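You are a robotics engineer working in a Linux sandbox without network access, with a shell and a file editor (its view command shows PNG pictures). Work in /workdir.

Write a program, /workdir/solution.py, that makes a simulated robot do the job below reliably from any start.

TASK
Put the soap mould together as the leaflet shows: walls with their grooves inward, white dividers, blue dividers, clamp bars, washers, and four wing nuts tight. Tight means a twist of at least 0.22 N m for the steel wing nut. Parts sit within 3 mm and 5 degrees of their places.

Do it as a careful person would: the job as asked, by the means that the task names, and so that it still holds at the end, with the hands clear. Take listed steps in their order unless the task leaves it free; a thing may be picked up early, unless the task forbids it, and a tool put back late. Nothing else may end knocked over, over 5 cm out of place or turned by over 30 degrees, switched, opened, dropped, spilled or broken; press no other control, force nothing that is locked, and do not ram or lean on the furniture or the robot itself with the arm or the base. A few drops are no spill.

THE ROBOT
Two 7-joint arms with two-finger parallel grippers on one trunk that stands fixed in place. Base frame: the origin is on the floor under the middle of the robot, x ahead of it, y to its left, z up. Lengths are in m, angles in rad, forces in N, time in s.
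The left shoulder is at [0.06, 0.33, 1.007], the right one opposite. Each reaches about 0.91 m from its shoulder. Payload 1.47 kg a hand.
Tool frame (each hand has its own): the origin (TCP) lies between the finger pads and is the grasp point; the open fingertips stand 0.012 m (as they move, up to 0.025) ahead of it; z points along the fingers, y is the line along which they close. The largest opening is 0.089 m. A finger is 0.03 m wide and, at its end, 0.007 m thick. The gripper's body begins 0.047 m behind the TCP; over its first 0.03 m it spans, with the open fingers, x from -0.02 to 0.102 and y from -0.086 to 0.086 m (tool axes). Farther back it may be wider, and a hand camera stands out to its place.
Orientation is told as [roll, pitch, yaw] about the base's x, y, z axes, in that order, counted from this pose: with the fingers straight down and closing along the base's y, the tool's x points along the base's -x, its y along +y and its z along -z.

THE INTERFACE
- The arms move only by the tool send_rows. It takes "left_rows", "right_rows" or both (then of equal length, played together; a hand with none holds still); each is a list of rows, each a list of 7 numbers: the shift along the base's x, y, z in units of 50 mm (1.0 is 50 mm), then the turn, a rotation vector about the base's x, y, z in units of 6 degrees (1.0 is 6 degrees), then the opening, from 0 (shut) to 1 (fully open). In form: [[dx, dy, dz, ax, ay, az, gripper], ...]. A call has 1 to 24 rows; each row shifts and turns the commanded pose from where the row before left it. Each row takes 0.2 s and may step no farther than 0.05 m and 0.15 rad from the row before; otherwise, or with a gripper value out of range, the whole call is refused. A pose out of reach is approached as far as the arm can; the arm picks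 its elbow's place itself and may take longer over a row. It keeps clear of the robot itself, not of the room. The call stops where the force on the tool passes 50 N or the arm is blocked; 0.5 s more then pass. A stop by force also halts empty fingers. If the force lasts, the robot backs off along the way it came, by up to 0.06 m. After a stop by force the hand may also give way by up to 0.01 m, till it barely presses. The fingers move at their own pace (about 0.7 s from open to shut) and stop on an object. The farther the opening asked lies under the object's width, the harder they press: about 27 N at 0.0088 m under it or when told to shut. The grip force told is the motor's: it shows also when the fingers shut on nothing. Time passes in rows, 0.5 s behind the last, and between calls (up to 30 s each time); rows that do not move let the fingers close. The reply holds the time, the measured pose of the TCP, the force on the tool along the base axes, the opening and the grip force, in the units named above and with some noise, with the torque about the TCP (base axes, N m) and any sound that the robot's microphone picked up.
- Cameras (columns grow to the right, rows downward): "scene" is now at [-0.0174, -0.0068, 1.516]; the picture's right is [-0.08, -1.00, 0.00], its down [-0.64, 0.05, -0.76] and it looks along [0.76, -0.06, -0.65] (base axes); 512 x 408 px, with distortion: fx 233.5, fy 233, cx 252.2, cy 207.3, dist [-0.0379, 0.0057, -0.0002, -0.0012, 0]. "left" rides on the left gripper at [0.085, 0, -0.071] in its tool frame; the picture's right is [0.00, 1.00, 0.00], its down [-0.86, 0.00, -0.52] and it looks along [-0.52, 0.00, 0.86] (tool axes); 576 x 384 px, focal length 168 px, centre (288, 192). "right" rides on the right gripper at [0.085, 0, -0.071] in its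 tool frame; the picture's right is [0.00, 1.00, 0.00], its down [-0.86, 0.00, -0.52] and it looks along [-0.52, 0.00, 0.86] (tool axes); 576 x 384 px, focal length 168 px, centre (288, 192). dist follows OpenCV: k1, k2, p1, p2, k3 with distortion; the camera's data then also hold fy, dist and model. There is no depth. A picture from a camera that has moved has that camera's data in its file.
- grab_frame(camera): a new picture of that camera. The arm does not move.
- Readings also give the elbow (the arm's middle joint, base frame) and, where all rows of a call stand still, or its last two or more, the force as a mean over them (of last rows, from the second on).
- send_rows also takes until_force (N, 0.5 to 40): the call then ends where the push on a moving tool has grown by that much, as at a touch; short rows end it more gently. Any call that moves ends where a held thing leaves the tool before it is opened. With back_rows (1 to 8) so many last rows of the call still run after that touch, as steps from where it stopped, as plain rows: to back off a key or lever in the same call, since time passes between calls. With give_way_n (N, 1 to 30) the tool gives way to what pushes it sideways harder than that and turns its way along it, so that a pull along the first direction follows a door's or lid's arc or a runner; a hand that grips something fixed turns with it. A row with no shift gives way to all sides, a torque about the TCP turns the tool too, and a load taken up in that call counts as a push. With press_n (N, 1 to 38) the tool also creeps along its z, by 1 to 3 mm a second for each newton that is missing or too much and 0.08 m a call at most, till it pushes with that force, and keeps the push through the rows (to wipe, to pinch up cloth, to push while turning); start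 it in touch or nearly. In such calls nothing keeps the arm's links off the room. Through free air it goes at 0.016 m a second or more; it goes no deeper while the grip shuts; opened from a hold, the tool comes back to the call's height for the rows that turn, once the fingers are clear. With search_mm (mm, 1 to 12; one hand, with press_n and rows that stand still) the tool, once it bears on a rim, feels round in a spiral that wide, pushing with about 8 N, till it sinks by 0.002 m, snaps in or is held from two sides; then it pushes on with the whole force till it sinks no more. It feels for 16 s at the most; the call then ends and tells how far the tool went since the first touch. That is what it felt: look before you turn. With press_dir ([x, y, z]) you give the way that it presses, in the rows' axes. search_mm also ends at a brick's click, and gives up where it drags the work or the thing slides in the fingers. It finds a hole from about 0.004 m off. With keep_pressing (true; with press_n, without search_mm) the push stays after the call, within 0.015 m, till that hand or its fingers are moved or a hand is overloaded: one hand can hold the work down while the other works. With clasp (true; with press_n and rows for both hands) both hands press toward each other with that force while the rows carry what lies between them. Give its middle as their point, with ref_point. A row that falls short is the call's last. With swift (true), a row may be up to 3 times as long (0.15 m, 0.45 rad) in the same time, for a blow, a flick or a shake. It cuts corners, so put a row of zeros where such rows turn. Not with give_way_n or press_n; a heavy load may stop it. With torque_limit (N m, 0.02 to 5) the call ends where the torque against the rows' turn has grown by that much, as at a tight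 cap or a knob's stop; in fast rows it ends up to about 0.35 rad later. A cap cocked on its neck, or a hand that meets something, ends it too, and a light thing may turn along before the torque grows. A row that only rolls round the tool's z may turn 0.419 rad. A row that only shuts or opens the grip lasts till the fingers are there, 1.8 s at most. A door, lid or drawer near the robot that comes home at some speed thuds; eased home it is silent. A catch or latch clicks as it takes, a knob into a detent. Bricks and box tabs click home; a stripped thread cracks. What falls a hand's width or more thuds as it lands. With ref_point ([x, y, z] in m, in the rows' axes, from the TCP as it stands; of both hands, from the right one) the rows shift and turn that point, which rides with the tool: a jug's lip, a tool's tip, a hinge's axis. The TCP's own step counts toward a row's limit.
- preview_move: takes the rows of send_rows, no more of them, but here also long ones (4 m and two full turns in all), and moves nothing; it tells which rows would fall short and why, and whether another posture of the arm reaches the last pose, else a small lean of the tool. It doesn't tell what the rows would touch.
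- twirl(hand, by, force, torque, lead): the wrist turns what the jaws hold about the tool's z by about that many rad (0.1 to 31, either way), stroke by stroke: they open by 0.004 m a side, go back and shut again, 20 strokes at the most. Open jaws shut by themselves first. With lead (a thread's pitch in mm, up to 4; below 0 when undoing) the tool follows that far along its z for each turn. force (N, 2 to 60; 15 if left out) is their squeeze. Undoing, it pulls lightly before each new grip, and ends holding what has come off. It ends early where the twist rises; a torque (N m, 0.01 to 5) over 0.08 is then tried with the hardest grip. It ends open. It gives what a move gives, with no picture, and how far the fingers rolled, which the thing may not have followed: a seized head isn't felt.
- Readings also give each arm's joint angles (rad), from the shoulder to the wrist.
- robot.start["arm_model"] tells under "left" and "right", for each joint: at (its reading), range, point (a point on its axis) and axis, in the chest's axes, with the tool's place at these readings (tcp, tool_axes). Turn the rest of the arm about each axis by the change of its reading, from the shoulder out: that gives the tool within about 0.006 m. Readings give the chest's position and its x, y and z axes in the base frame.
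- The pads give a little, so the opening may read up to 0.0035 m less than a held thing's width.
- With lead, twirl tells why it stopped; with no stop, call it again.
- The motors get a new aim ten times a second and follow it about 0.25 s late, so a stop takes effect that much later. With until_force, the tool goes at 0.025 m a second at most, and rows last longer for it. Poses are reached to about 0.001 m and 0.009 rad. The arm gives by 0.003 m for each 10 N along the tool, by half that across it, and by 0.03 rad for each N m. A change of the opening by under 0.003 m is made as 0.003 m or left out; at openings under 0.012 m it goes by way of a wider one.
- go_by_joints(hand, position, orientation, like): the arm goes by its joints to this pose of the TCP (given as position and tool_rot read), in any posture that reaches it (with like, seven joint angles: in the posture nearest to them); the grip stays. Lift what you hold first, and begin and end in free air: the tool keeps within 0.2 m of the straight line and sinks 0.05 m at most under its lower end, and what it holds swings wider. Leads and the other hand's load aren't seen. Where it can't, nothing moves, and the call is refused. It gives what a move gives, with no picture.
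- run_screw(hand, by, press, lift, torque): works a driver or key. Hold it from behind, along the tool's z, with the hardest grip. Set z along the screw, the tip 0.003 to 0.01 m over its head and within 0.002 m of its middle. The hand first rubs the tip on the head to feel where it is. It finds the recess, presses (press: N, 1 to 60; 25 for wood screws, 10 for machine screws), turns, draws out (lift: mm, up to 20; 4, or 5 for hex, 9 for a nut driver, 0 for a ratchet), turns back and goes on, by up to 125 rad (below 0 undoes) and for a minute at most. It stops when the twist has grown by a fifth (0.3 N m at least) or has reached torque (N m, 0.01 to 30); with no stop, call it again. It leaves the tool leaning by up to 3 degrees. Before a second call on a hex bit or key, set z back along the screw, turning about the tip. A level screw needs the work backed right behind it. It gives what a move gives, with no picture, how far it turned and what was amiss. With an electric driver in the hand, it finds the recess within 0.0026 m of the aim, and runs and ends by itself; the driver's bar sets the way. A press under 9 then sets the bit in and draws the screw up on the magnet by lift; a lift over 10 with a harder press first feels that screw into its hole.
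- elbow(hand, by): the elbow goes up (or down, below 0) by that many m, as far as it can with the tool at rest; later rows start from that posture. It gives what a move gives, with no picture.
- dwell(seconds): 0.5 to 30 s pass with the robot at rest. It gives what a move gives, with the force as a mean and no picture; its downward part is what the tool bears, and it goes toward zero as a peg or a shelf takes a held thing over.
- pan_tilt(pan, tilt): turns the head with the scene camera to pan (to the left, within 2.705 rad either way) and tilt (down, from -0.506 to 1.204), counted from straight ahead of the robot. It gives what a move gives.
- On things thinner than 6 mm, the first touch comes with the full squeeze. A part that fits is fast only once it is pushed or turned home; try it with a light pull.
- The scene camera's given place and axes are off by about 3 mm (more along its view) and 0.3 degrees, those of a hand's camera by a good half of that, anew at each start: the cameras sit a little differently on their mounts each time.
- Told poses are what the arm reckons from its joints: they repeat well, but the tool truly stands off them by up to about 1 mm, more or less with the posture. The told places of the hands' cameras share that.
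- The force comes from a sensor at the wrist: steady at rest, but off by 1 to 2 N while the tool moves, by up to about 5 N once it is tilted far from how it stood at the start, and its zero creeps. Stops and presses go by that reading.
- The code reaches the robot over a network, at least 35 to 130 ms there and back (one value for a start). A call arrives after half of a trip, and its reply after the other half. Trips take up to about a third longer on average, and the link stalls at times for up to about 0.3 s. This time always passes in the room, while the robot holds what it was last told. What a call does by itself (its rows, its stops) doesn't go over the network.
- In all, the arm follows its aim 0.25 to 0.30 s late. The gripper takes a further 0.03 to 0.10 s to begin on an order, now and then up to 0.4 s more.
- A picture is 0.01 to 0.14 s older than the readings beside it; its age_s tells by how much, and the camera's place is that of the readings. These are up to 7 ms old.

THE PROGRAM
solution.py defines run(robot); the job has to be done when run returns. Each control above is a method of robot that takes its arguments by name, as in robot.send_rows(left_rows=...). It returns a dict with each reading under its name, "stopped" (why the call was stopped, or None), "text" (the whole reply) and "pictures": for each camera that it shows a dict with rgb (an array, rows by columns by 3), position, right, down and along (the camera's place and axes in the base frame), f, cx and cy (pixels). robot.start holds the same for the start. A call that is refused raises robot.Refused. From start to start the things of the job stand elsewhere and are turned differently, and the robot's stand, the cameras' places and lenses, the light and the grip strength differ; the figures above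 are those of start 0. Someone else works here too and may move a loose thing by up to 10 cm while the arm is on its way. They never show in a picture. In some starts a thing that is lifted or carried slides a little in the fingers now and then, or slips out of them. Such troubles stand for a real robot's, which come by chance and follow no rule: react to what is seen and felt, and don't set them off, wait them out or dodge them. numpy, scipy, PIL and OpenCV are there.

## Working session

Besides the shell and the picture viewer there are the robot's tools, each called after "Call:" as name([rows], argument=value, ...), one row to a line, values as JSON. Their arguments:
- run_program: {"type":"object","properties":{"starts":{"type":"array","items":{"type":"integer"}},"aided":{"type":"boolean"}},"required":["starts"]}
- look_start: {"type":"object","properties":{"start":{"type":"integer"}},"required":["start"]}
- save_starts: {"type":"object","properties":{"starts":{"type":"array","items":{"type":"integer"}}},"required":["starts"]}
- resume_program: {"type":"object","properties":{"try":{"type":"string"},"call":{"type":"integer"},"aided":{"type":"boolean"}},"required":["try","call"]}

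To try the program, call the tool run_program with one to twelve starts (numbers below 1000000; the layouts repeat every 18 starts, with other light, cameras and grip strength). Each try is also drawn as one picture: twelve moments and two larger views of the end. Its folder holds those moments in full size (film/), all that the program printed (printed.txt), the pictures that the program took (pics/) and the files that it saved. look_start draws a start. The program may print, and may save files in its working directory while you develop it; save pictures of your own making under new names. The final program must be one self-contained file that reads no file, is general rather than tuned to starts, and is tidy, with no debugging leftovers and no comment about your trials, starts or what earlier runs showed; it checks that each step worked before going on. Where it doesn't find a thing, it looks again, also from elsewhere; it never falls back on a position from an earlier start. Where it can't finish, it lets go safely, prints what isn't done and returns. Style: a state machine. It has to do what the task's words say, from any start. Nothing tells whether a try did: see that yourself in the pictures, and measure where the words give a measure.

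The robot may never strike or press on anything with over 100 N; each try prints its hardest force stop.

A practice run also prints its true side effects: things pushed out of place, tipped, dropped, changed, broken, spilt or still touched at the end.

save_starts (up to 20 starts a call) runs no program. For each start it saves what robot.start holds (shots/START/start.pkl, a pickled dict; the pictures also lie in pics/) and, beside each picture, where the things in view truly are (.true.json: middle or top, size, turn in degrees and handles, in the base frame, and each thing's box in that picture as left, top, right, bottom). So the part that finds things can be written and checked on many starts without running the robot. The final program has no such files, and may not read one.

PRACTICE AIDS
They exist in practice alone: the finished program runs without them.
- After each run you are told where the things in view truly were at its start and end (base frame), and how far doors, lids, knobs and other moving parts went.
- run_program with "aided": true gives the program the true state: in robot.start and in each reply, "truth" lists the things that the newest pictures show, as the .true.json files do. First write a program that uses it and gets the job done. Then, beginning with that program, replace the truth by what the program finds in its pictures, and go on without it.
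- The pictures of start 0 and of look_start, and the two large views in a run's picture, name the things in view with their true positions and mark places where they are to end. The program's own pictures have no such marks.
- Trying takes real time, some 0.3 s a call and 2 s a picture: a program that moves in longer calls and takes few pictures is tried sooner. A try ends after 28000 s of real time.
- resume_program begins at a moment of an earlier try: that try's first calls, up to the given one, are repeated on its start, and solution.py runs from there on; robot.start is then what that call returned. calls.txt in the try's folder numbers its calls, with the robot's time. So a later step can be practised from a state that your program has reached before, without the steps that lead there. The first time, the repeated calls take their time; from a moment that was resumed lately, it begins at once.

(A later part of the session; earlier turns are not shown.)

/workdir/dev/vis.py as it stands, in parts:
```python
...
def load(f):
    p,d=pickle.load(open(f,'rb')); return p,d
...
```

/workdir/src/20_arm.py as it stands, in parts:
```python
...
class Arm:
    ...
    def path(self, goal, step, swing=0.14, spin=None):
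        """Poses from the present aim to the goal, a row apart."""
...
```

Call:
run_program(starts=[18,19,27,34])

```text
start 18: the program ran to its end; ended at 115 s after 81 calls; force stops 0; side effects: none; picture: runs/006_start18/film.png
truly, at the start (base frame, m): mould base middle [0.763, -0.046, 0.789], turned -93.0 degrees; long mould wall middle [0.716, 0.149, 0.762], turned 176.0 degrees; short mould wall middle [0.739, 0.264, 0.762], turned 161.0 degrees; clamp bar middle [0.48, -0.011, 0.747], turned -98.0 degrees; long mould wall middle [0.727, 0.201, 0.762], turned 178.0 degrees; short mould wall middle [0.783, 0.348, 0.762], turned -176.0 degrees; clamp bar middle [0.6, 0.009, 0.747], turned -101.0 degrees; long white divider middle [0.754, -0.291, 0.775], turned -20.0 degrees; long white divider middle [0.74, -0.329, 0.775], turned -20.0 degrees; short blue divider middle [0.727, -0.366, 0.775], turned -20.0 degrees; short blue divider middle [0.713, -0.404, 0.775], turned -20.0 degrees; short blue divider middle [0.7, -0.442, 0.775], turned -20.0 degrees; thick washer middle [0.506, 0.335, 0.752], turned -98.0 degrees; thick washer middle [0.564, 0.327, 0.752], turned -98.0 degrees; thick washer middle [0.498, 0.276, 0.752], turned -98.0 degrees; thick washer middle [0.555, 0.268, 0.752], turned -98.0 degrees
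truly, at the end (base frame, m): mould base middle [0.763, -0.046, 0.789], turned -93.0 degrees; long mould wall middle [0.716, 0.149, 0.762], turned 176.0 degrees; short mould wall middle [0.739, 0.264, 0.762], turned 161.0 degrees; clamp bar middle [0.48, -0.011, 0.747], turned -98.0 degrees; long mould wall middle [0.727, 0.201, 0.762], turned 178.0 degrees; short mould wall middle [0.783, 0.348, 0.762], turned -176.0 degrees; clamp bar middle [0.6, 0.009, 0.747], turned -101.0 degrees; long white divider middle [0.754, -0.291, 0.775], turned -20.0 degrees; long white divider middle [0.74, -0.329, 0.775], turned -20.0 degrees; short blue divider middle [0.727, -0.366, 0.775], turned -20.0 degrees; short blue divider middle [0.713, -0.404, 0.775], turned -20.0 degrees; short blue divider middle [0.7, -0.442, 0.775], turned -20.0 degrees; thick washer middle [0.506, 0.335, 0.752], turned -98.0 degrees; thick washer middle [0.564, 0.327, 0.752], turned -98.0 degrees; thick washer middle [0.498, 0.276, 0.752], turned -98.0 degrees; thick washer middle [0.555, 0.268, 0.752], turned -98.0 degrees

start 19: the program ran to its end; ended at 121 s after 81 calls; force stops 0; side effects: none; picture: runs/006_start19/film.png
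truly, at the start (base frame, m): mould base middle [0.755, -0.035, 0.789], turned -100.0 degrees; long mould wall middle [0.738, 0.165, 0.762], turned 178.0 degrees; short mould wall middle [0.687, 0.272, 0.762], turned -175.0 degrees; clamp bar middle [0.52, -0.001, 0.747], turned -82.0 degrees; long mould wall middle [0.73, 0.217, 0.762], turned 176.0 degrees; short mould wall middle [0.866, 0.318, 0.762], turned 160.0 degrees; clamp bar middle [0.593, 0.003, 0.747], turned -90.0 degrees; long white divider middle [0.789, -0.307, 0.775], turned -35.0 degrees; long white divider middle [0.766, -0.339, 0.775], turned -35.0 degrees; short blue divider middle [0.743, -0.372, 0.775], turned -35.0 degrees; short blue divider middle [0.72, -0.405, 0.775], turned -35.0 degrees; short blue divider middle [0.697, -0.437, 0.775], turned -35.0 degrees; thick washer middle [0.495, 0.332, 0.752], turned -94.0 degrees; thick washer middle [0.553, 0.328, 0.752], turned -94.0 degrees; thick washer middle [0.491, 0.272, 0.752], turned -94.0 degrees; thick washer middle [0.549, 0.268, 0.752], turned -94.0 degrees
truly, at the end (base frame, m): mould base middle [0.755, -0.035, 0.789], turned -100.0 degrees; long mould wall middle [0.738, 0.165, 0.762], turned 178.0 degrees; short mould wall middle [0.687, 0.272, 0.762], turned -175.0 degrees; clamp bar middle [0.52, -0.001, 0.747], turned -82.0 degrees; long mould wall middle [0.73, 0.217, 0.762], turned 176.0 degrees; short mould wall middle [0.866, 0.318, 0.762], turned 160.0 degrees; clamp bar middle [0.593, 0.003, 0.747], turned -90.0 degrees; long white divider middle [0.789, -0.307, 0.775], turned -35.0 degrees; long white divider middle [0.766, -0.339, 0.775], turned -35.0 degrees; short blue divider middle [0.743, -0.372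, 0.775], turned -35.0 degrees; short blue divider middle [0.72, -0.405, 0.775], turned -35.0 degrees; short blue divider middle [0.697, -0.437, 0.775], turned -35.0 degrees; thick washer middle [0.495, 0.332, 0.752], turned -94.0 degrees; thick washer middle [0.553, 0.328, 0.752], turned -94.0 degrees; thick washer middle [0.491, 0.272, 0.752], turned -94.0 degrees; thick washer middle [0.549, 0.268, 0.752], turned -94.0 degrees

start 27: the program ran to its end; ended at 113 s after 81 calls; force stops 0; side effects: none; picture: runs/006_start27/film.png
truly, at the start (base frame, m): mould base middle [0.722, -0.045, 0.789], turned -91.0 degrees; long mould wall middle [0.684, 0.142, 0.762], turned 176.0 degrees; short mould wall middle [0.702, 0.257, 0.762], turned -179.0 degrees; clamp bar middle [0.51, -0.117, 0.747], turned -75.0 degrees; long mould wall middle [0.646, 0.205, 0.762], turned -174.0 degrees; short mould wall middle [0.716, 0.361, 0.762], turned 159.0 degrees; clamp bar middle [0.582, -0.05, 0.747], turned -90.0 degrees; long white divider middle [0.734, -0.305, 0.775], turned 30.0 degrees; long white divider middle [0.754, -0.34, 0.775], turned 30.0 degrees; short blue divider middle [0.774, -0.374, 0.775], turned 30.0 degrees; short blue divider middle [0.794, -0.409, 0.775], turned 30.0 degrees; short blue divider middle [0.814, -0.444, 0.775], turned 30.0 degrees; thick washer middle [0.533, 0.382, 0.752], turned -106.0 degrees; thick washer middle [0.589, 0.366, 0.752], turned -106.0 degrees; thick washer middle [0.517, 0.325, 0.752], turned -106.0 degrees; thick washer middle [0.572, 0.309, 0.752], turned -106.0 degrees
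truly, at the end (base frame, m): mould base middle [0.722, -0.045, 0.789], turned -91.0 degrees; long mould wall middle [0.684, 0.142, 0.762], turned 176.0 degrees; short mould wall middle [0.702, 0.257, 0.762], turned -179.0 degrees; clamp bar middle [0.51, -0.117, 0.747], turned -75.0 degrees; long mould wall middle [0.646, 0.205, 0.762], turned -174.0 degrees; short mould wall middle [0.716, 0.361, 0.762], turned 159.0 degrees; clamp bar middle [0.582, -0.05, 0.747], turned -90.0 degrees; long white divider middle [0.734, -0.305, 0.775], turned 30.0 degrees; long white divider middle [0.754, -0.34, 0.775], turned 30.0 degrees; short blue divider middle [0.774, -0.374, 0.775], turned 30.0 degrees; short blue divider middle [0.794, -0.409, 0.775], turned 30.0 degrees; short blue divider middle [0.814, -0.444, 0.775], turned 30.0 degrees; thick washer middle [0.533, 0.382, 0.752], turned -106.0 degrees; thick washer middle [0.589, 0.366, 0.752], turned -106.0 degrees; thick washer middle [0.517, 0.325, 0.752], turned -106.0 degrees; thick washer middle [0.572, 0.309, 0.752], turned -106.0 degrees

start 34: the program ran to its end; ended at 113 s after 81 calls; force stops 0; side effects: none; picture: runs/006_start34/film.png
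truly, at the start (base frame, m): mould base middle [0.774, -0.055, 0.789], turned -82.0 degrees; long mould wall middle [0.679, 0.144, 0.762], turned -178.0 degrees; short mould wall middle [0.716, 0.274, 0.762], turned 173.0 degrees; clamp bar middle [0.483, -0.009, 0.747], turned -79.0 degrees; long mould wall middle [0.729, 0.211, 0.762], turned -177.0 degrees; short mould wall middle [0.733, 0.366, 0.762], turned -172.0 degrees; clamp bar middle [0.58, -0.022, 0.747], turned -92.0 degrees; long white divider middle [0.749, -0.285, 0.775], turned 11.0 degrees; long white divider middle [0.757, -0.324, 0.775], turned 11.0 degrees; short blue divider middle [0.765, -0.363, 0.775], turned 11.0 degrees; short blue divider middle [0.772, -0.403, 0.775], turned 11.0 degrees; short blue divider middle [0.78, -0.442, 0.775], turned 11.0 degrees; thick washer middle [0.486, 0.264, 0.752], turned -82.0 degrees; thick washer middle [0.544, 0.272, 0.752], turned -82.0 degrees; thick washer middle [0.494, 0.205, 0.752], turned -82.0 degrees; thick washer middle [0.552, 0.212, 0.752], turned -82.0 degrees
truly, at the end (base frame, m): mould base middle [0.774, -0.055, 0.789], turned -82.0 degrees; long mould wall middle [0.679, 0.144, 0.762], turned -178.0 degrees; short mould wall middle [0.716, 0.274, 0.762], turned 173.0 degrees; clamp bar middle [0.483, -0.009, 0.747], turned -79.0 degrees; long mould wall middle [0.729, 0.211, 0.762], turned -177.0 degrees; short mould wall middle [0.733, 0.366, 0.762], turned -172.0 degrees; clamp bar middle [0.58, -0.022, 0.747], turned -92.0 degrees; long white divider middle [0.749, -0.285, 0.775], turned 11.0 degrees; long white divider middle [0.757, -0.324, 0.775], turned 11.0 degrees; short blue divider middle [0.765, -0.363,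 0.775], turned 11.0 degrees; short blue divider middle [0.772, -0.403, 0.775], turned 11.0 degrees; short blue divider middle [0.78, -0.442, 0.775], turned 11.0 degrees; thick washer middle [0.486, 0.264, 0.752], turned -82.0 degrees; thick washer middle [0.544, 0.272, 0.752], turned -82.0 degrees; thick washer middle [0.494, 0.205, 0.752], turned -82.0 degrees; steel wing nut middle [0.539, -0.201, 0.759], turned -69.0 degrees
```

```bash
cd /workdir; cat runs/006_start19/log.txt | cut -c1-150; python3 - <<'E'
import sys; sys.path.insert(0,'/workdir/dev')
from vis import *
np.set_printoptions(precision=4,suppress=True,linewidth=200)
V=pickle.load(open('runs/006_start19/views.pkl','rb'))
for v in V[:22]:
    p=v['pic']; R=v['pose'][:3,:3]
    print(v['name'],v['side'],R.T@(p['position']-v['pose'][:3,3]), R.T@p['along'],R.T@p['right'])
ims=[v['pic']['rgb'][...,::-1] for v in V[:8]]+[V[10]['pic']['rgb'][...,::-1]]
cv2.imwrite('tmp/a.png',np.vstack([np.hstack(ims[i*3:i*3+3]) for i in range(3)]))
E
```

```text
s0 left [0.6043 0.42   0.9236] [-0.004, 0.351, -3.14] [0.346, 0.131, -0.531, 2.155, 0.237, 0.536, -0.351] 7.3
s0 right [ 0.6047 -0.4193  0.9243] [0.0, 0.353, -3.142] [0.703, 0.182, -0.897, 2.147, 0.38, 0.559, -0.454] 7.3
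s1 left [0.7127 0.2992 0.9195] [0.002, 0.436, -3.138] [0.475, 0.436, -0.466, 1.82, 0.319, 0.508, -0.154] 9.3
s1 right [ 0.7123 -0.2989  0.9189] [-0.003, 0.436, 3.14] [0.682, 0.503, -0.709, 1.805, 0.543, 0.553, -0.298] 9.3
s2 left [0.6523 0.0999 0.9197] [0.001, 0.436, -3.136] [0.937, 0.415, -0.583, 1.874, 0.086, 0.515, 0.379] 11.6
s2 right [ 0.7525 -0.4396  0.9196] [-0.003, 0.436, 3.14] [0.314, 0.649, -0.623, 1.545, 0.679, 0.696, -0.579] 11.6
s3 left [0.752  0.3998 0.9201] [0.001, 0.436, -3.136] [0.201, 0.564, -0.375, 1.6, 0.414, 0.604, -0.367] 14.5
s3 right [ 0.6326 -0.1401  0.9201] [-0.002, 0.436, 3.14] [1.21, 0.4, -0.909, 2.014, 0.318, 0.48, 0.155] 14.5
c right [ 0.6603 -0.0792  0.8904] [-0.002, 0.002, 0.925] [0.97, 0.941, -0.993, 1.225, 0.764, 1.353, 2.248] 21.7
c right [ 0.6598 -0.0801  0.8899] [0.002, 0.002, 1.969] [0.904, 0.869, -0.841, 1.239, 0.63, 1.297, 1.257] 25.1
c right [ 0.6598 -0.0798  0.8903] [0.002, 0.002, 3.019] [0.82, 0.805, -0.674, 1.251, 0.49, 1.248, 0.269] 28.4
c right [ 0.6603 -0.0796  0.8902] [0.004, 0.002, -2.218] [0.717, 0.75, -0.494, 1.265, 0.351, 1.208, -0.709] 31.8
c right [ 0.6601 -0.0801  0.8904] [0.0, -0.002, -1.171] [0.607, 0.719, -0.319, 1.267, 0.223, 1.19, -1.693] 35.0
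c right [ 0.6598 -0.0798  0.8902] [0.0, -0.002, -0.124] [0.489, 0.698, -0.14, 1.276, 0.096, 1.173, -2.672] 38.2
c right [ 0.6599 -0.0798  0.89  ] [-0.002, 0.525, -3.142] [1.208, 0.609, -0.843, 1.89, 0.469, 0.38, 0.169] 44.4
c right [ 0.6603 -0.0796  0.8901] [0.003, 0.091, 1.569] [0.976, 0.988, -1.018, 1.155, 0.716, 1.401, 1.649] 48.6
c right [ 0.6599 -0.0799  0.8901] [0.002, 0.529, -1.571] [0.45, 0.614, -0.271, 1.51, 0.792, 1.052, -1.751] 55.0
c right [ 0.6597 -0.0793  0.8904] [-0.002, -0.26, 0.002] [0.639, 0.529, -0.26, 1.641, 0.031, 0.75, -2.735] 59.2
f right [ 0.5488 -0.5203  0.8199] [0.004, -0.002, -3.142] [0.375, 0.525, -0.813, 1.981, 0.501, 0.848, -0.714] 66.2
c left [0.6606 0.0198 0.8901] [0.003, -0.002, 0.056] [0.469, 0.822, 0.016, 1.061, -0.017, 1.258, -2.601] 72.4
c left [0.6603 0.0195 0.8899] [0.002, -0.002, 1.1] [0.579, 0.831, -0.182, 1.056, 0.138, 1.267, -1.627] 75.7
c left [0.661  0.0197 0.8895] [0.002, 0.0, 2.145] [0.679, 0.855, -0.368, 1.051, 0.288, 1.285, -0.649] 79.1
c left [0.6612 0.0191 0.8897] [0.004, 0.002, -3.091] [0.754, 0.88, -0.51, 1.049, 0.403, 1.3, 0.349] 82.3
c left [0.6601 0.0194 0.8894] [0.0, -0.004, -2.044] [0.836, 0.922, -0.681, 1.045, 0.546, 1.335, 1.337] 85.6
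c left [0.6599 0.0196 0.8901] [0.002, 0.0, -0.995] [0.904, 0.977, -0.845, 1.033, 0.682, 1.382, 2.339] 88.9
c left [0.66   0.0199 0.8902] [-0.002, 0.524, 3.138] [1.114, 0.623, -0.677, 1.765, 0.19, 0.428, 0.463] 93.9
c left [0.6596 0.0201 0.8892] [0.003, 0.52, 1.576] [0.168, 0.668, 0.241, 1.449, 0.438, 0.902, -1.473] 97.9
c left [0.6597 0.0194 0.8896] [0.0, 0.088, -1.569] [0.801, 0.956, -0.616, 0.946, 0.419, 1.393, 1.89] 104.1
c left [0.6607 0.0194 0.8897] [-0.002, -0.262, 0.0] [0.421, 0.613, 0.117, 1.484, -0.262, 0.833, -2.478] 113.6
f left [0.5488 0.5198 0.8197] [-0.002, -0.002, -3.14] [0.091, 0.421, -0.492, 1.998, 0.272, 0.787, -0.557] 120.6
s0 left [ 0.0848  0.0008 -0.0702] [-0.5172 -0.0019  0.8559] [-0.0016  1.      0.0012]
s0 right [ 0.0851 -0.0004 -0.0705] [-0.5176 -0.0021  0.8557] [0.0013 1.     0.0034]
s1 left [ 0.0845  0.0002 -0.0704] [-0.517  -0.0028  0.856 ] [0.     1.     0.0033]
s1 right [ 0.0853  0.0001 -0.0709] [-0.5172 -0.0024  0.8558] [-0.0013  1.      0.0019]
s2 left [ 0.0847  0.0007 -0.0703] [-0.5171 -0.0023  0.856 ] [-0.0014  1.      0.0017]
s2 right [ 0.0853 -0.0001 -0.0704] [-0.517  -0.0026  0.8561] [-0.0012  1.      0.0023]
s3 left [ 0.0849  0.0008 -0.0704] [-0.5172 -0.0016  0.8558] [-0.0018  1.      0.0007]
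s3 right [ 0.0856  0.0001 -0.0706] [-0.5168 -0.0031  0.8561] [-0.0014  1.      0.0027]
c right [ 0.0847 -0.0004 -0.0703] [-0.5195  0.0021  0.8546] [-0.0001  1.     -0.0026]
c right [ 0.0851 -0.0008 -0.0705] [-0.5199 -0.0006  0.8543] [0.0008 1.     0.0012]
c right [ 0.086  -0.0003 -0.0707] [-0.5185 -0.0017  0.8551] [0.0009 1.     0.0026]
c right [ 0.0854 -0.0001 -0.0708] [-0.5168 -0.0013  0.8562] [0.0006 1.     0.0018]
c right [ 0.0852  0.0002 -0.0711] [-0.5142  0.0002  0.8576] [ 0.0002  1.     -0.0001]
c right [ 0.085   0.0004 -0.0709] [-0.5167  0.0024  0.8561] [ 0.0009  1.0001 -0.0023]
c right [ 0.0854 -0.0004 -0.0711] [-0.5174 -0.0017  0.8557] [-0.0004  1.      0.0017]
c right [ 0.0849 -0.0005 -0.071 ] [-0.52    0.0014  0.8542] [ 0.0012  1.     -0.0008]
c right [ 0.0853  0.0002 -0.0707] [-0.5155 -0.0008  0.8569] [0.0009 1.     0.0015]
c right [ 0.0845 -0.     -0.0708] [-0.5167  0.0019  0.8562] [ 0.      1.     -0.0023]
f right [ 0.0857 -0.0005 -0.0711] [-0.5169 -0.0018  0.856 ] [0.0018 1.     0.0032]
c left [ 0.0851 -0.0008 -0.0701] [-0.5172  0.0021  0.8559] [-0.0003  1.0001 -0.0027]
c left [ 0.0857 -0.0003 -0.0702] [-0.5181  0.001   0.8553] [-0.0001  1.     -0.0012]
c left [ 0.0855  0.0003 -0.0702] [-0.5189 -0.0012  0.8548] [0.     1.     0.0015]
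```

View /workdir/tmp/a.png

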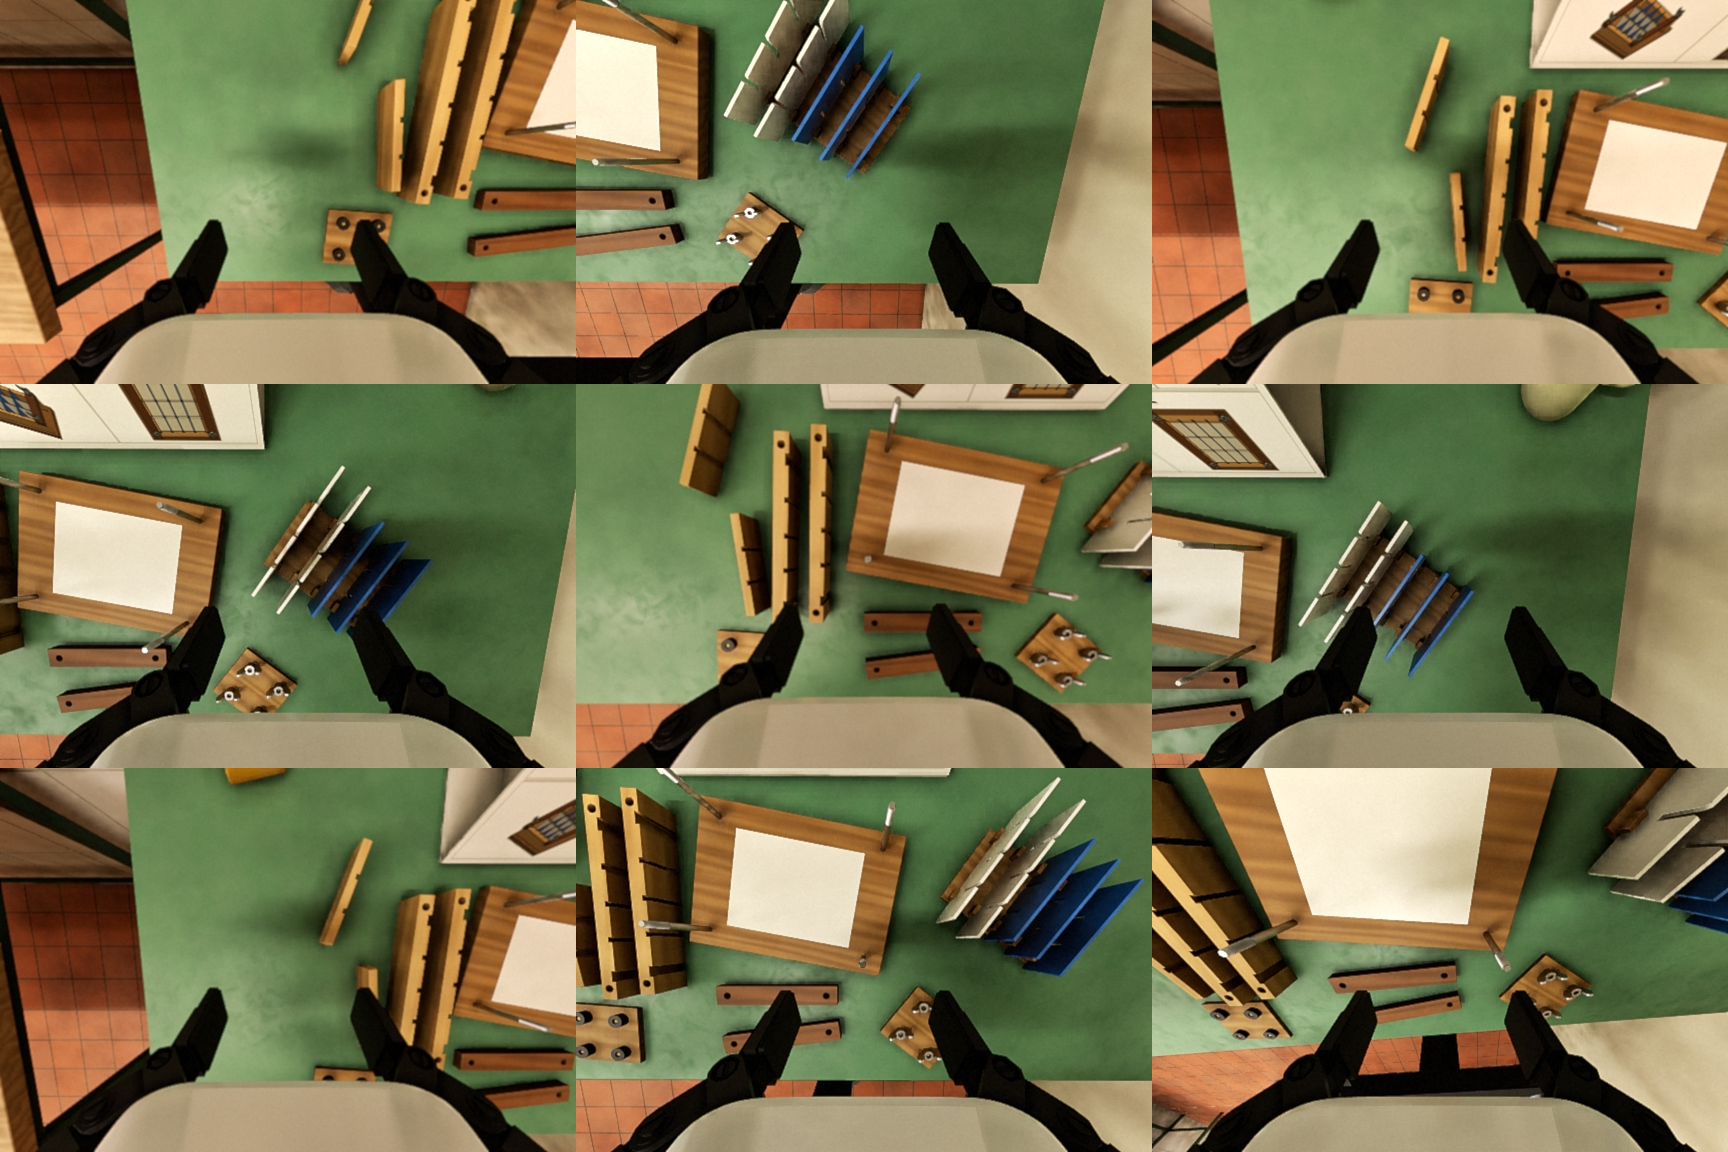

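```bash
cd /workdir; ls; ls src dev runs; cat src/10_head.py src/20_arm.py
```

```text
dev
mont.py
pics
runs
shots
solution.py
src
start0
tmp
up.py
dev:
c1.py
e1.py
e2.py
e3.py
e4.py
lib0.py
vis.py

runs:
002_start0
003_start0
004_start0
005_start1
006_start18
006_start19
006_start27
006_start34

src:
10_head.py
20_arm.py
import itertools

import cv2
import numpy as np
from scipy import ndimage
from scipy.spatial.transform import Rotation

MM = 0.001
DEG = np.pi / 180
UP = np.array([0.0, 0.0, 1.0])


class Trouble(Exception):
    """A step did not work; the state machine looks again and tries anew."""


def wrap(angle, period=2 * np.pi):
    return (angle + period / 2) % period - period / 2


def turn(vector):
    return Rotation.from_rotvec(np.asarray(vector, float)).as_matrix()


def frame(position, rotation=np.eye(3)):
    pose = np.eye(4)
    pose[:3, :3], pose[:3, 3] = rotation, position
    return pose


def flat(x, y, z, yaw=0.0):
    return frame((x, y, z), turn(UP * yaw))


def apply(pose, points):
    return np.asarray(points, float) @ pose[:3, :3].T + pose[:3, 3]


def inverse(pose):
    return frame(-pose[:3, :3].T @ pose[:3, 3], pose[:3, :3].T)


def heading(pose):
    return np.arctan2(pose[1, 0], pose[0, 0])


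def rotation_between(start, end):
    return Rotation.from_matrix(end[:3, :3] @ start[:3, :3].T).as_rotvec()


# --------------------------------------------------------------------------- arms

POINTING_DOWN = np.diag([-1.0, 1.0, -1.0])
FULL_OPENING = 0.089
FINGERTIP = 0.025               # how far the nearly shut fingers stand ahead of the TCP
SHOULDER = {"left": np.array([0.06, 0.33, 1.007]), "right": np.array([0.06, -0.33, 1.007])}
WRIST_REACH = 0.649             # shoulder to wrist, stretched
WRIST_BACK, WRIST_ASIDE = 0.247, 0.076


def tool(position, yaw, lean=0.0):
    """A tool pose. The camera is on the side yaw + 180 degrees; lean raises that side."""
    return frame(position, turn(UP * yaw) @ turn((0, lean, 0)) @ POINTING_DOWN)


def tool_yaw(pose):
    return np.arctan2(-pose[0, 1], pose[1, 1])


class Link:
    """The robot and its newest readings."""

    def __init__(self, robot):
        self.robot = robot
        self.readings = robot.start

    def call(self, control, **arguments):
        try:
            reply = getattr(self.robot, control)(**arguments)
        except self.robot.Refused as refusal:
            raise Trouble(f"{control} was refused: {refusal}") from None
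        if "left_position" in reply:
            self.readings = reply
        return reply


class Arm:
    """One arm, moved by absolute tool poses."""

    def __init__(self, link, side):
        self.link, self.side = link, side
        self.aim = self.pose
        self.opening = self.width

    def reading(self, name):
        return self.link.readings[f"{self.side}_{name}"]

    @property
    def pose(self):
        rotation = Rotation.from_euler("xyz", self.reading("tool_rot")).as_matrix()
        return frame(self.reading("position"), rotation @ POINTING_DOWN)

    @property
    def position(self):
        return np.array(self.reading("position"))

    @property
    def width(self):
        return self.reading("width")

    @property
    def force(self):
        return np.array(self.reading("contact_force"))

    def spare_reach(self, pose):
        """How far the arm is from being stretched at this pose."""
        axis = pose[:3, 2]
        span = pose[:3, 3] - WRIST_BACK * axis - SHOULDER[self.side]
        along = span @ axis
        across = np.linalg.norm(span - along * axis) - WRIST_ASIDE
        return WRIST_REACH - np.hypot(along, across)

    def wrist_angle(self, pose):
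        """The last joint's place at this pose, from 0 to 2 pi; both ends are out of its range."""
        span = pose[:3, 3] - WRIST_BACK * pose[:3, 2] - SHOULDER[self.side]
        return (tool_yaw(pose) - np.arctan2(span[1], span[0])) % (2 * np.pi)

    def yaw_change(self, goal):
        """The turn to the goal's yaw that keeps the last joint within its range."""
        joint = self.reading("joint angles")[6]
        now = np.pi + (joint if self.side == "left" else -joint)
        rough = self.wrist_angle(goal) - now
        return rough + wrap(tool_yaw(goal) - tool_yaw(self.aim) - rough)

    def path(self, goal, step, swing=0.14, spin=None):
        """Poses from the present aim to the goal, a row apart."""
        spin = self.yaw_change(goal) if spin is None else spin
        shift = goal[:3, 3] - self.aim[:3, 3]
        tilt = Rotation.from_matrix(self.aim[:3, :3].T @ turn(-UP * spin) @ goal[:3, :3]).as_rotvec()
        count = int(np.ceil(max(1, np.linalg.norm(shift) / step, np.hypot(spin, np.linalg.norm(tilt)) / swing)))
        return [frame(self.aim[:3, 3] + shift * part, turn(UP * spin * part) @ self.aim[:3, :3] @ turn(tilt * part))
                for part in np.arange(1, count + 1) / count]

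    def rows(self, poses):
        rows = []
        for before, after in zip([self.aim] + poses, poses):
            shift, rotation = after[:3, 3] - before[:3, 3], rotation_between(before, after)
            rows.append([*map(float, shift / 0.05), *map(float, rotation / (6 * DEG)),
                         float(np.clip(self.opening / FULL_OPENING, 0, 1))])
        return rows

    def move(self, goal, step=0.04, swing=0.14, spin=None, **stops):
        """Go straight to a pose. Returns why the arm stopped early, or None."""
        return follow({self: self.path(goal, step, swing, spin)}, **stops)

    def shift(self, by, step=0.02, **stops):
        goal = frame(self.aim[:3, 3] + by, self.aim[:3, :3])
        return self.move(goal, step, spin=0.0, **stops)

    def grip(self, opening):
        self.opening = opening
        follow({self: [self.aim]})
        return self.width

    def anchor(self):
        """In free air the aim lies within half a servo step of the measured pose."""
        pose = self.pose
        offset = np.clip(self.aim[:3, 3] - pose[:3, 3], -0.6 * MM, 0.6 * MM)
        twist = np.clip(rotation_between(pose, self.aim), -0.005, 0.005)
        self.aim = frame(pose[:3, 3] + offset, turn(twist) @ pose[:3, :3])


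def follow(paths, **stops):
    """Play the arms' paths together. Returns why they stopped early, or None."""
    length = max(map(len, paths.values()))
    paths = {arm: poses + poses[-1:] * (length - len(poses)) for arm, poses in paths.items()}
    link = next(iter(paths)).link
    for first in range(0, length, 24):
        pieces = {arm: poses[first:first + 24] for arm, poses in paths.items()}
        reply = link.call("send_rows", **{f"{arm.side}_rows": arm.rows(poses) for arm, poses in pieces.items()}, **stops)
        stopped = reply["stopped"] or ("out of reach" if "out of reach" in reply["text"] else None)
        for arm, poses in pieces.items():
            arm.aim = poses[-1]
            if stopped:
                arm.aim = arm.pose
        if stopped:
            return stopped
    return None
```

```bash
cd /workdir; cat dev/c1.py dev/vis.py mont.py; ls shots/0 shots/0/pics; cat shots/0/pics/000_scene.true.json | head -c 5000
```

```text
import pickle
def run(robot):
    link=Link(robot); L=Arm(link,'left'); R=Arm(link,'right'); out=[]; log=open('log.txt','w')
    def snap(a,name):
        p=dict(link.call('grab_frame',camera=a.side)['pictures'][a.side]); p['rgb']=np.array(p['rgb'])
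        out.append(dict(name=name,side=a.side,pic=p,pose=a.pose,width=a.width,joints=a.reading('joint angles')))
        print(name,a.side,np.round(a.position,4),a.reading('tool_rot'),a.reading('joint angles'),link.readings['time'],file=log)
    def cam(x,y,z,yaw,lean):
        T=tool((0,0,0),yaw*DEG,lean*DEG); T[:3,3]=np.array([x,y,z])-apply(T,(0.085,0,-0.071)); return T
    def both(a,b):
        s=follow({L:L.path(a,0.045)+[a],R:R.path(b,0.045)+[b]})
        if s: print(s,file=log)
        L.anchor(); R.anchor()
    both(tool((0.42,0.30,1.03),0),tool((0.42,-0.30,1.03),0))
    both(cam(0.66,0.42,1.02,180,20),cam(0.66,-0.42,1.02,180,20)); snap(L,'s0'); snap(R,'s0')
    both(cam(0.76,0.30,1.02,180,25),cam(0.76,-0.30,1.02,180,25)); snap(L,'s1'); snap(R,'s1')
    both(cam(0.70,0.10,1.02,180,25),cam(0.80,-0.44,1.02,180,25)); snap(L,'s2'); snap(R,'s2')
    both(cam(0.80,0.40,1.02,180,25),cam(0.68,-0.14,1.02,180,25)); snap(L,'s3'); snap(R,'s3')
    if CALIB:
        both(tool((0.5,0.45,1.0),np.pi),tool((0.66,-0.08,0.89),np.pi))
        for a,o,p,az in ((R,L,(0.66,-0.08,0.89),23),(L,R,(0.66,0.02,0.89),-27)):
            for phi in (30,90,150,210,270,330):
                a.move(tool(p,(az+phi)*DEG)); a.move(a.aim); a.anchor(); snap(a,'c')
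            for yaw,lean in ((180,30),(90,30 if a is L else 5),(270,30 if a is R else 5),(0,-15)):
                a.move(tool(p,yaw*DEG,lean*DEG)); a.move(a.aim); a.anchor(); snap(a,'c')
            a.move(tool((0.5,0.45 if a is L else -0.45,0.95),np.pi)); a.move(tool((0.55,0.52 if a is L else -0.52,0.82),np.pi)); snap(a,'f')
    pickle.dump(out,open('views.pkl','wb'))
import pickle, numpy as np, cv2
def load(f):
    p,d=pickle.load(open(f,'rb')); return p,d
def camR(p): return np.array([p['right'],p['down'],p['along']],float)
def project(p,X):
    c=(np.asarray(X,float)-np.asarray(p['position']))@camR(p).T
    x=c[...,0]/c[...,2]; y=c[...,1]/c[...,2]
    if 'dist' in p:
        k1,k2,p1,p2,k3=p['dist']; r2=x*x+y*y; k=1+k1*r2+k2*r2*r2+k3*r2**3
        x,y=x*k+2*p1*x*y+p2*(r2+2*x*x), y*k+p1*(r2+2*y*y)+2*p2*x*y
    return np.stack([p['f']*x+p['cx'],p.get('fy',p['f'])*y+p['cy']],-1)
def ortho(p,o,ex,ey,w,h,res,grid=0.01,gamma=0.7):
    us=np.arange(-w/2,w/2,res); vs=np.arange(-h/2,h/2,res)
    U,V=np.meshgrid(us,vs)
    X=np.array(o)+U[...,None]*np.array(ex)+V[...,None]*np.array(ey)
    uv=project(p,X).astype(np.float32)
    im=cv2.remap(p['rgb'][...,::-1].copy(),uv[...,0],uv[...,1],cv2.INTER_CUBIC)
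    im=(255*(im/255.)**gamma).astype(np.uint8)
    if grid:
        for k in range(-40,41):
            x=int(round((k*grid+w/2)/res)); y=int(round((k*grid+h/2)/res))
            if 0<=x<im.shape[1]:
                cv2.line(im,(x,0),(x,8),(0,0,255),1); cv2.putText(im,f'{k*grid*1000:.0f}',(x-8,20),0,0.35,(0,0,255),1)
            if 0<=y<im.shape[0]:
                cv2.line(im,(0,y),(8,y),(0,0,255),1); cv2.putText(im,f'{k*grid*1000:.0f}',(10,y+4),0,0.35,(0,0,255),1)
            for j in range(-40,41):
                y=int(round((j*grid+h/2)/res))
                if 0<=x<im.shape[1] and 0<=y<im.shape[0]: cv2.circle(im,(x,y),1,(255,0,255),-1)
    return im
def dirs(yaw):
    a=np.radians(yaw); return np.array([np.cos(a),np.sin(a),0]),np.array([np.sin(a),-np.cos(a),0])
import sys,cv2,numpy as np
# mont.py out scale cols files...   (pictures turned by 180 degrees unless NOFLIP)
import os
out,sc,cols=sys.argv[1],float(sys.argv[2]),int(sys.argv[3])
ims=[]
for f in sys.argv[4:]:
    im=cv2.imread(f)
    if not os.environ.get('NOFLIP'): im=im[::-1,::-1]
    if os.environ.get('GAMMA'): im=(255*(im/255.)**float(os.environ['GAMMA'])).astype(np.uint8)
    if os.environ.get('CROP'):
        x0,y0,x1,y1=map(int,os.environ['CROP'].split(',')); im=im[y0:y1,x0:x1]
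    im=cv2.resize(np.ascontiguousarray(im),None,fx=sc,fy=sc,interpolation=cv2.INTER_CUBIC if sc>1 else cv2.INTER_AREA)
    cv2.putText(im,os.path.basename(f)[:-4],(5,18),0,0.6,(0,255,255),1,cv2.LINE_AA)
    ims.append(im)
H=max(i.shape[0] for i in ims); W=max(i.shape[1] for i in ims)
ims=[cv2.copyMakeBorder(i,0,H-i.shape[0],0,W-i.shape[1],0) for i in ims]
while len(ims)%cols: ims.append(np.zeros_like(ims[0]))
cv2.imwrite(out,np.vstack([np.hstack(ims[i:i+cols]) for i in range(0,len(ims),cols)]))
shots/0:
pics
start.pkl

shots/0/pics:
000_left.json
000_left.png
000_left.true.json
000_right.json
000_right.png
000_right.true.json
000_scene.json
000_scene.png
000_scene.true.json
{"time_s": 0.0, "things": [{"name": "mould base", "centre": [0.763, -0.046, 0.789], "size": [0.296, 0.208, 0.099], "yaw": -93.0, "tilt": 0, "foot_top_z": [0.74, 0.839], "box": [212, 199, 281, 244]}, {"name": "long mould wall", "centre": [0.716, 0.149, 0.762], "size": [0.268, 0.02, 0.045], "yaw": 176.0, "tilt": 0, "foot_top_z": [0.74, 0.785], "box": [195, 210, 210, 261]}, {"name": "short mould wall", "centre": [0.739, 0.264, 0.762], "size": [0.148, 0.012, 0.045], "yaw": 161.0, "tilt": 0, "foot_top_z": [0.74, 0.785], "box": [168, 240, 176, 246]}, {"name": "clamp bar", "centre": [0.48, -0.011, 0.747], "size": [0.196, 0.032, 0.015], "yaw": -98.0, "tilt": 0, "foot_top_z": [0.74, 0.755], "box": [215, 273, 268, 285]}, {"name": "long mould wall", "centre": [0.727, 0.201, 0.762], "size": [0.268, 0.02, 0.045], "yaw": 178.0, "tilt": 0, "foot_top_z": [0.74, 0.785], "box": [184, 208, 199, 259]}, {"name": "short mould wall", "centre": [0.783, 0.348, 0.762], "size": [0.148, 0.012, 0.045], "yaw": -176.0, "tilt": 0, "foot_top_z": [0.74, 0.785]}, {"name": "clamp bar", "centre": [0.6, 0.009, 0.747], "size": [0.196, 0.032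, 0.015], "yaw": -101.0, "tilt": 0, "foot_top_z": [0.74, 0.755], "box": [211, 248, 259, 260]}, {"name": "long white divider", "centre": [0.754, -0.291, 0.775], "size": [0.194, 0.004, 0.055], "yaw": -20.0, "tilt": 0, "foot_top_z": [0.748, 0.803], "box": [295, 216, 300, 238]}, {"name": "long white divider", "centre": [0.74, -0.329, 0.775], "size": [0.194, 0.004, 0.055], "yaw": -20.0, "tilt": 0, "foot_top_z": [0.748, 0.803]}, {"name": "short blue divider", "centre": [0.727, -0.366, 0.775], "size": [0.148, 0.004, 0.055], "yaw": -20.0, "tilt": 0, "foot_top_z": [0.748, 0.803], "box": [314, 219, 318, 238]}, {"name": "short blue divider", "centre": [0.713, -0.404, 0.775], "size": [0.148, 0.004, 0.055], "yaw": -20.0, "tilt": 0, "foot_top_z": [0.748, 0.803], "box": [323, 218, 326, 240]}, {"name": "short blue divider", "centre": [0.7, -0.442, 0.775], "size": [0.148, 0.004, 0.055], "yaw": -20.0, "tilt": 0, "foot_top_z": [0.748, 0.803], "box": [332, 218, 336, 242]}, {"name": "thick washer", "centre": [0.506, 0.335, 0.752], "size": [0.022, 0.022, 0.009], "yaw": -98.0, "tilt": 0, "foot_top_z": [0.748, 0.757], "box": [146, 274, 153, 281]}, {"name": "thick washer", "centre": [0.564, 0.327, 0.752], "size": [0.022, 0.022, 0.009], "yaw": -98.0, "tilt": 0, "foot_top_z": [0.748, 0.757], "box": [152, 261, 158, 267]}, {"name": "thick washer", "centre": [0.498, 0.276, 0.752], "size": [0.022, 0.022, 0.009], "yaw": -98.0, "tilt": 0, "foot_top_z": [0.748, 0.757], "box": [162, 275, 169, 282]}, {"name": "thick washer", "centre": [0.555, 0.268, 0.752], "size": [0.022, 0.022, 0.009], "yaw": -98.0, "tilt": 0, "foot_top_z": [0.748, 0.757], "box": [167, 262, 173, 268]}]}
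```

View /workdir/start0/pics/000_scene.png

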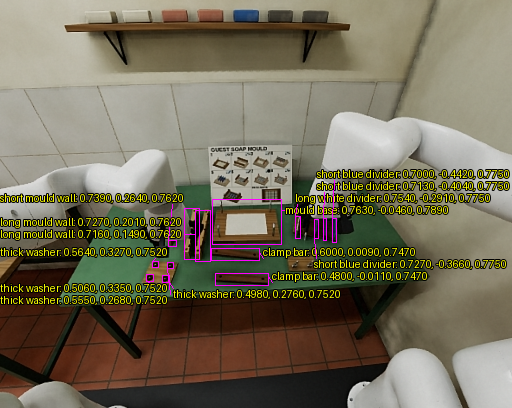

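```bash
cd /workdir; ls runs/006_start18 runs/006_start18/pics | head -60; ls runs/002_start0; ls tmp | head -80
```

```text
runs/006_start18:
calls.txt
film
film.png
log.txt
pics
printed.txt
solution.py
views.pkl

runs/006_start18/pics:
000_left.json
000_left.png
000_right.json
000_right.png
000_scene.json
000_scene.png
004_left.json
004_left.png
005_right.json
005_right.png
007_left.json
007_left.png
008_right.json
008_right.png
010_left.json
010_left.png
011_right.json
011_right.png
014_left.json
014_left.png
015_right.json
015_right.png
020_right.json
020_right.png
023_right.json
023_right.png
027_right.json
027_right.png
030_right.json
030_right.png
034_right.json
034_right.png
037_right.json
037_right.png
041_right.json
041_right.png
044_right.json
044_right.png
048_right.json
048_right.png
051_right.json
051_right.png
055_right.json
055_right.png
059_left.json
059_left.png
062_left.json
062_left.png
066_left.json
base1.pkl
base1.png
base2.pkl
base2.png
calls.txt
film
film.png
leaf1.pkl
leaf1.png
leaf2.pkl
leaf2.png
nut1.pkl
nut1.png
nut2.pkl
nut2.png
nut3.pkl
nut3.png
pics
printed.txt
rack1.pkl
rack1.png
scene.pkl
scene.png
solution.py
wall1.pkl
wall1.png
wall2.pkl
wall2.png
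wall3.pkl
wall3.png
wall4.pkl
wall4.png
wall5.pkl
wall5.png
wash1.pkl
wash1.png
a.png
all0.png
all1.png
b.png
c.png
```

```bash
cd /workdir; NOFLIP=1 python mont.py tmp/a.png 1 3 runs/006_start18/pics/{004_left,005_right,007_left,008_right,010_left,011_right,014_left,015_right,020_right,023_right,027_right,041_right}.png; ls runs/006_start18/pics/*.png | tr '\n' ' '
```

```text
runs/006_start18/pics/000_left.png runs/006_start18/pics/000_right.png runs/006_start18/pics/000_scene.png runs/006_start18/pics/004_left.png runs/006_start18/pics/005_right.png runs/006_start18/pics/007_left.png runs/006_start18/pics/008_right.png runs/006_start18/pics/010_left.png runs/006_start18/pics/011_right.png runs/006_start18/pics/014_left.png runs/006_start18/pics/015_right.png runs/006_start18/pics/020_right.png runs/006_start18/pics/023_right.png runs/006_start18/pics/027_right.png runs/006_start18/pics/030_right.png runs/006_start18/pics/034_right.png runs/006_start18/pics/037_right.png runs/006_start18/pics/041_right.png runs/006_start18/pics/044_right.png runs/006_start18/pics/048_right.png runs/006_start18/pics/051_right.png runs/006_start18/pics/055_right.png runs/006_start18/pics/059_left.png runs/006_start18/pics/062_left.png runs/006_start18/pics/066_left.png runs/006_start18/pics/069_left.png runs/006_start18/pics/073_left.png runs/006_start18/pics/076_left.png runs/006_start18/pics/080_left.png runs/006_start18/pics/083_left.png runs/006_start18/pics/087_left.png runs/006_start18/pics/092_left.png runs/006_start18/pics/096_left.png 
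```

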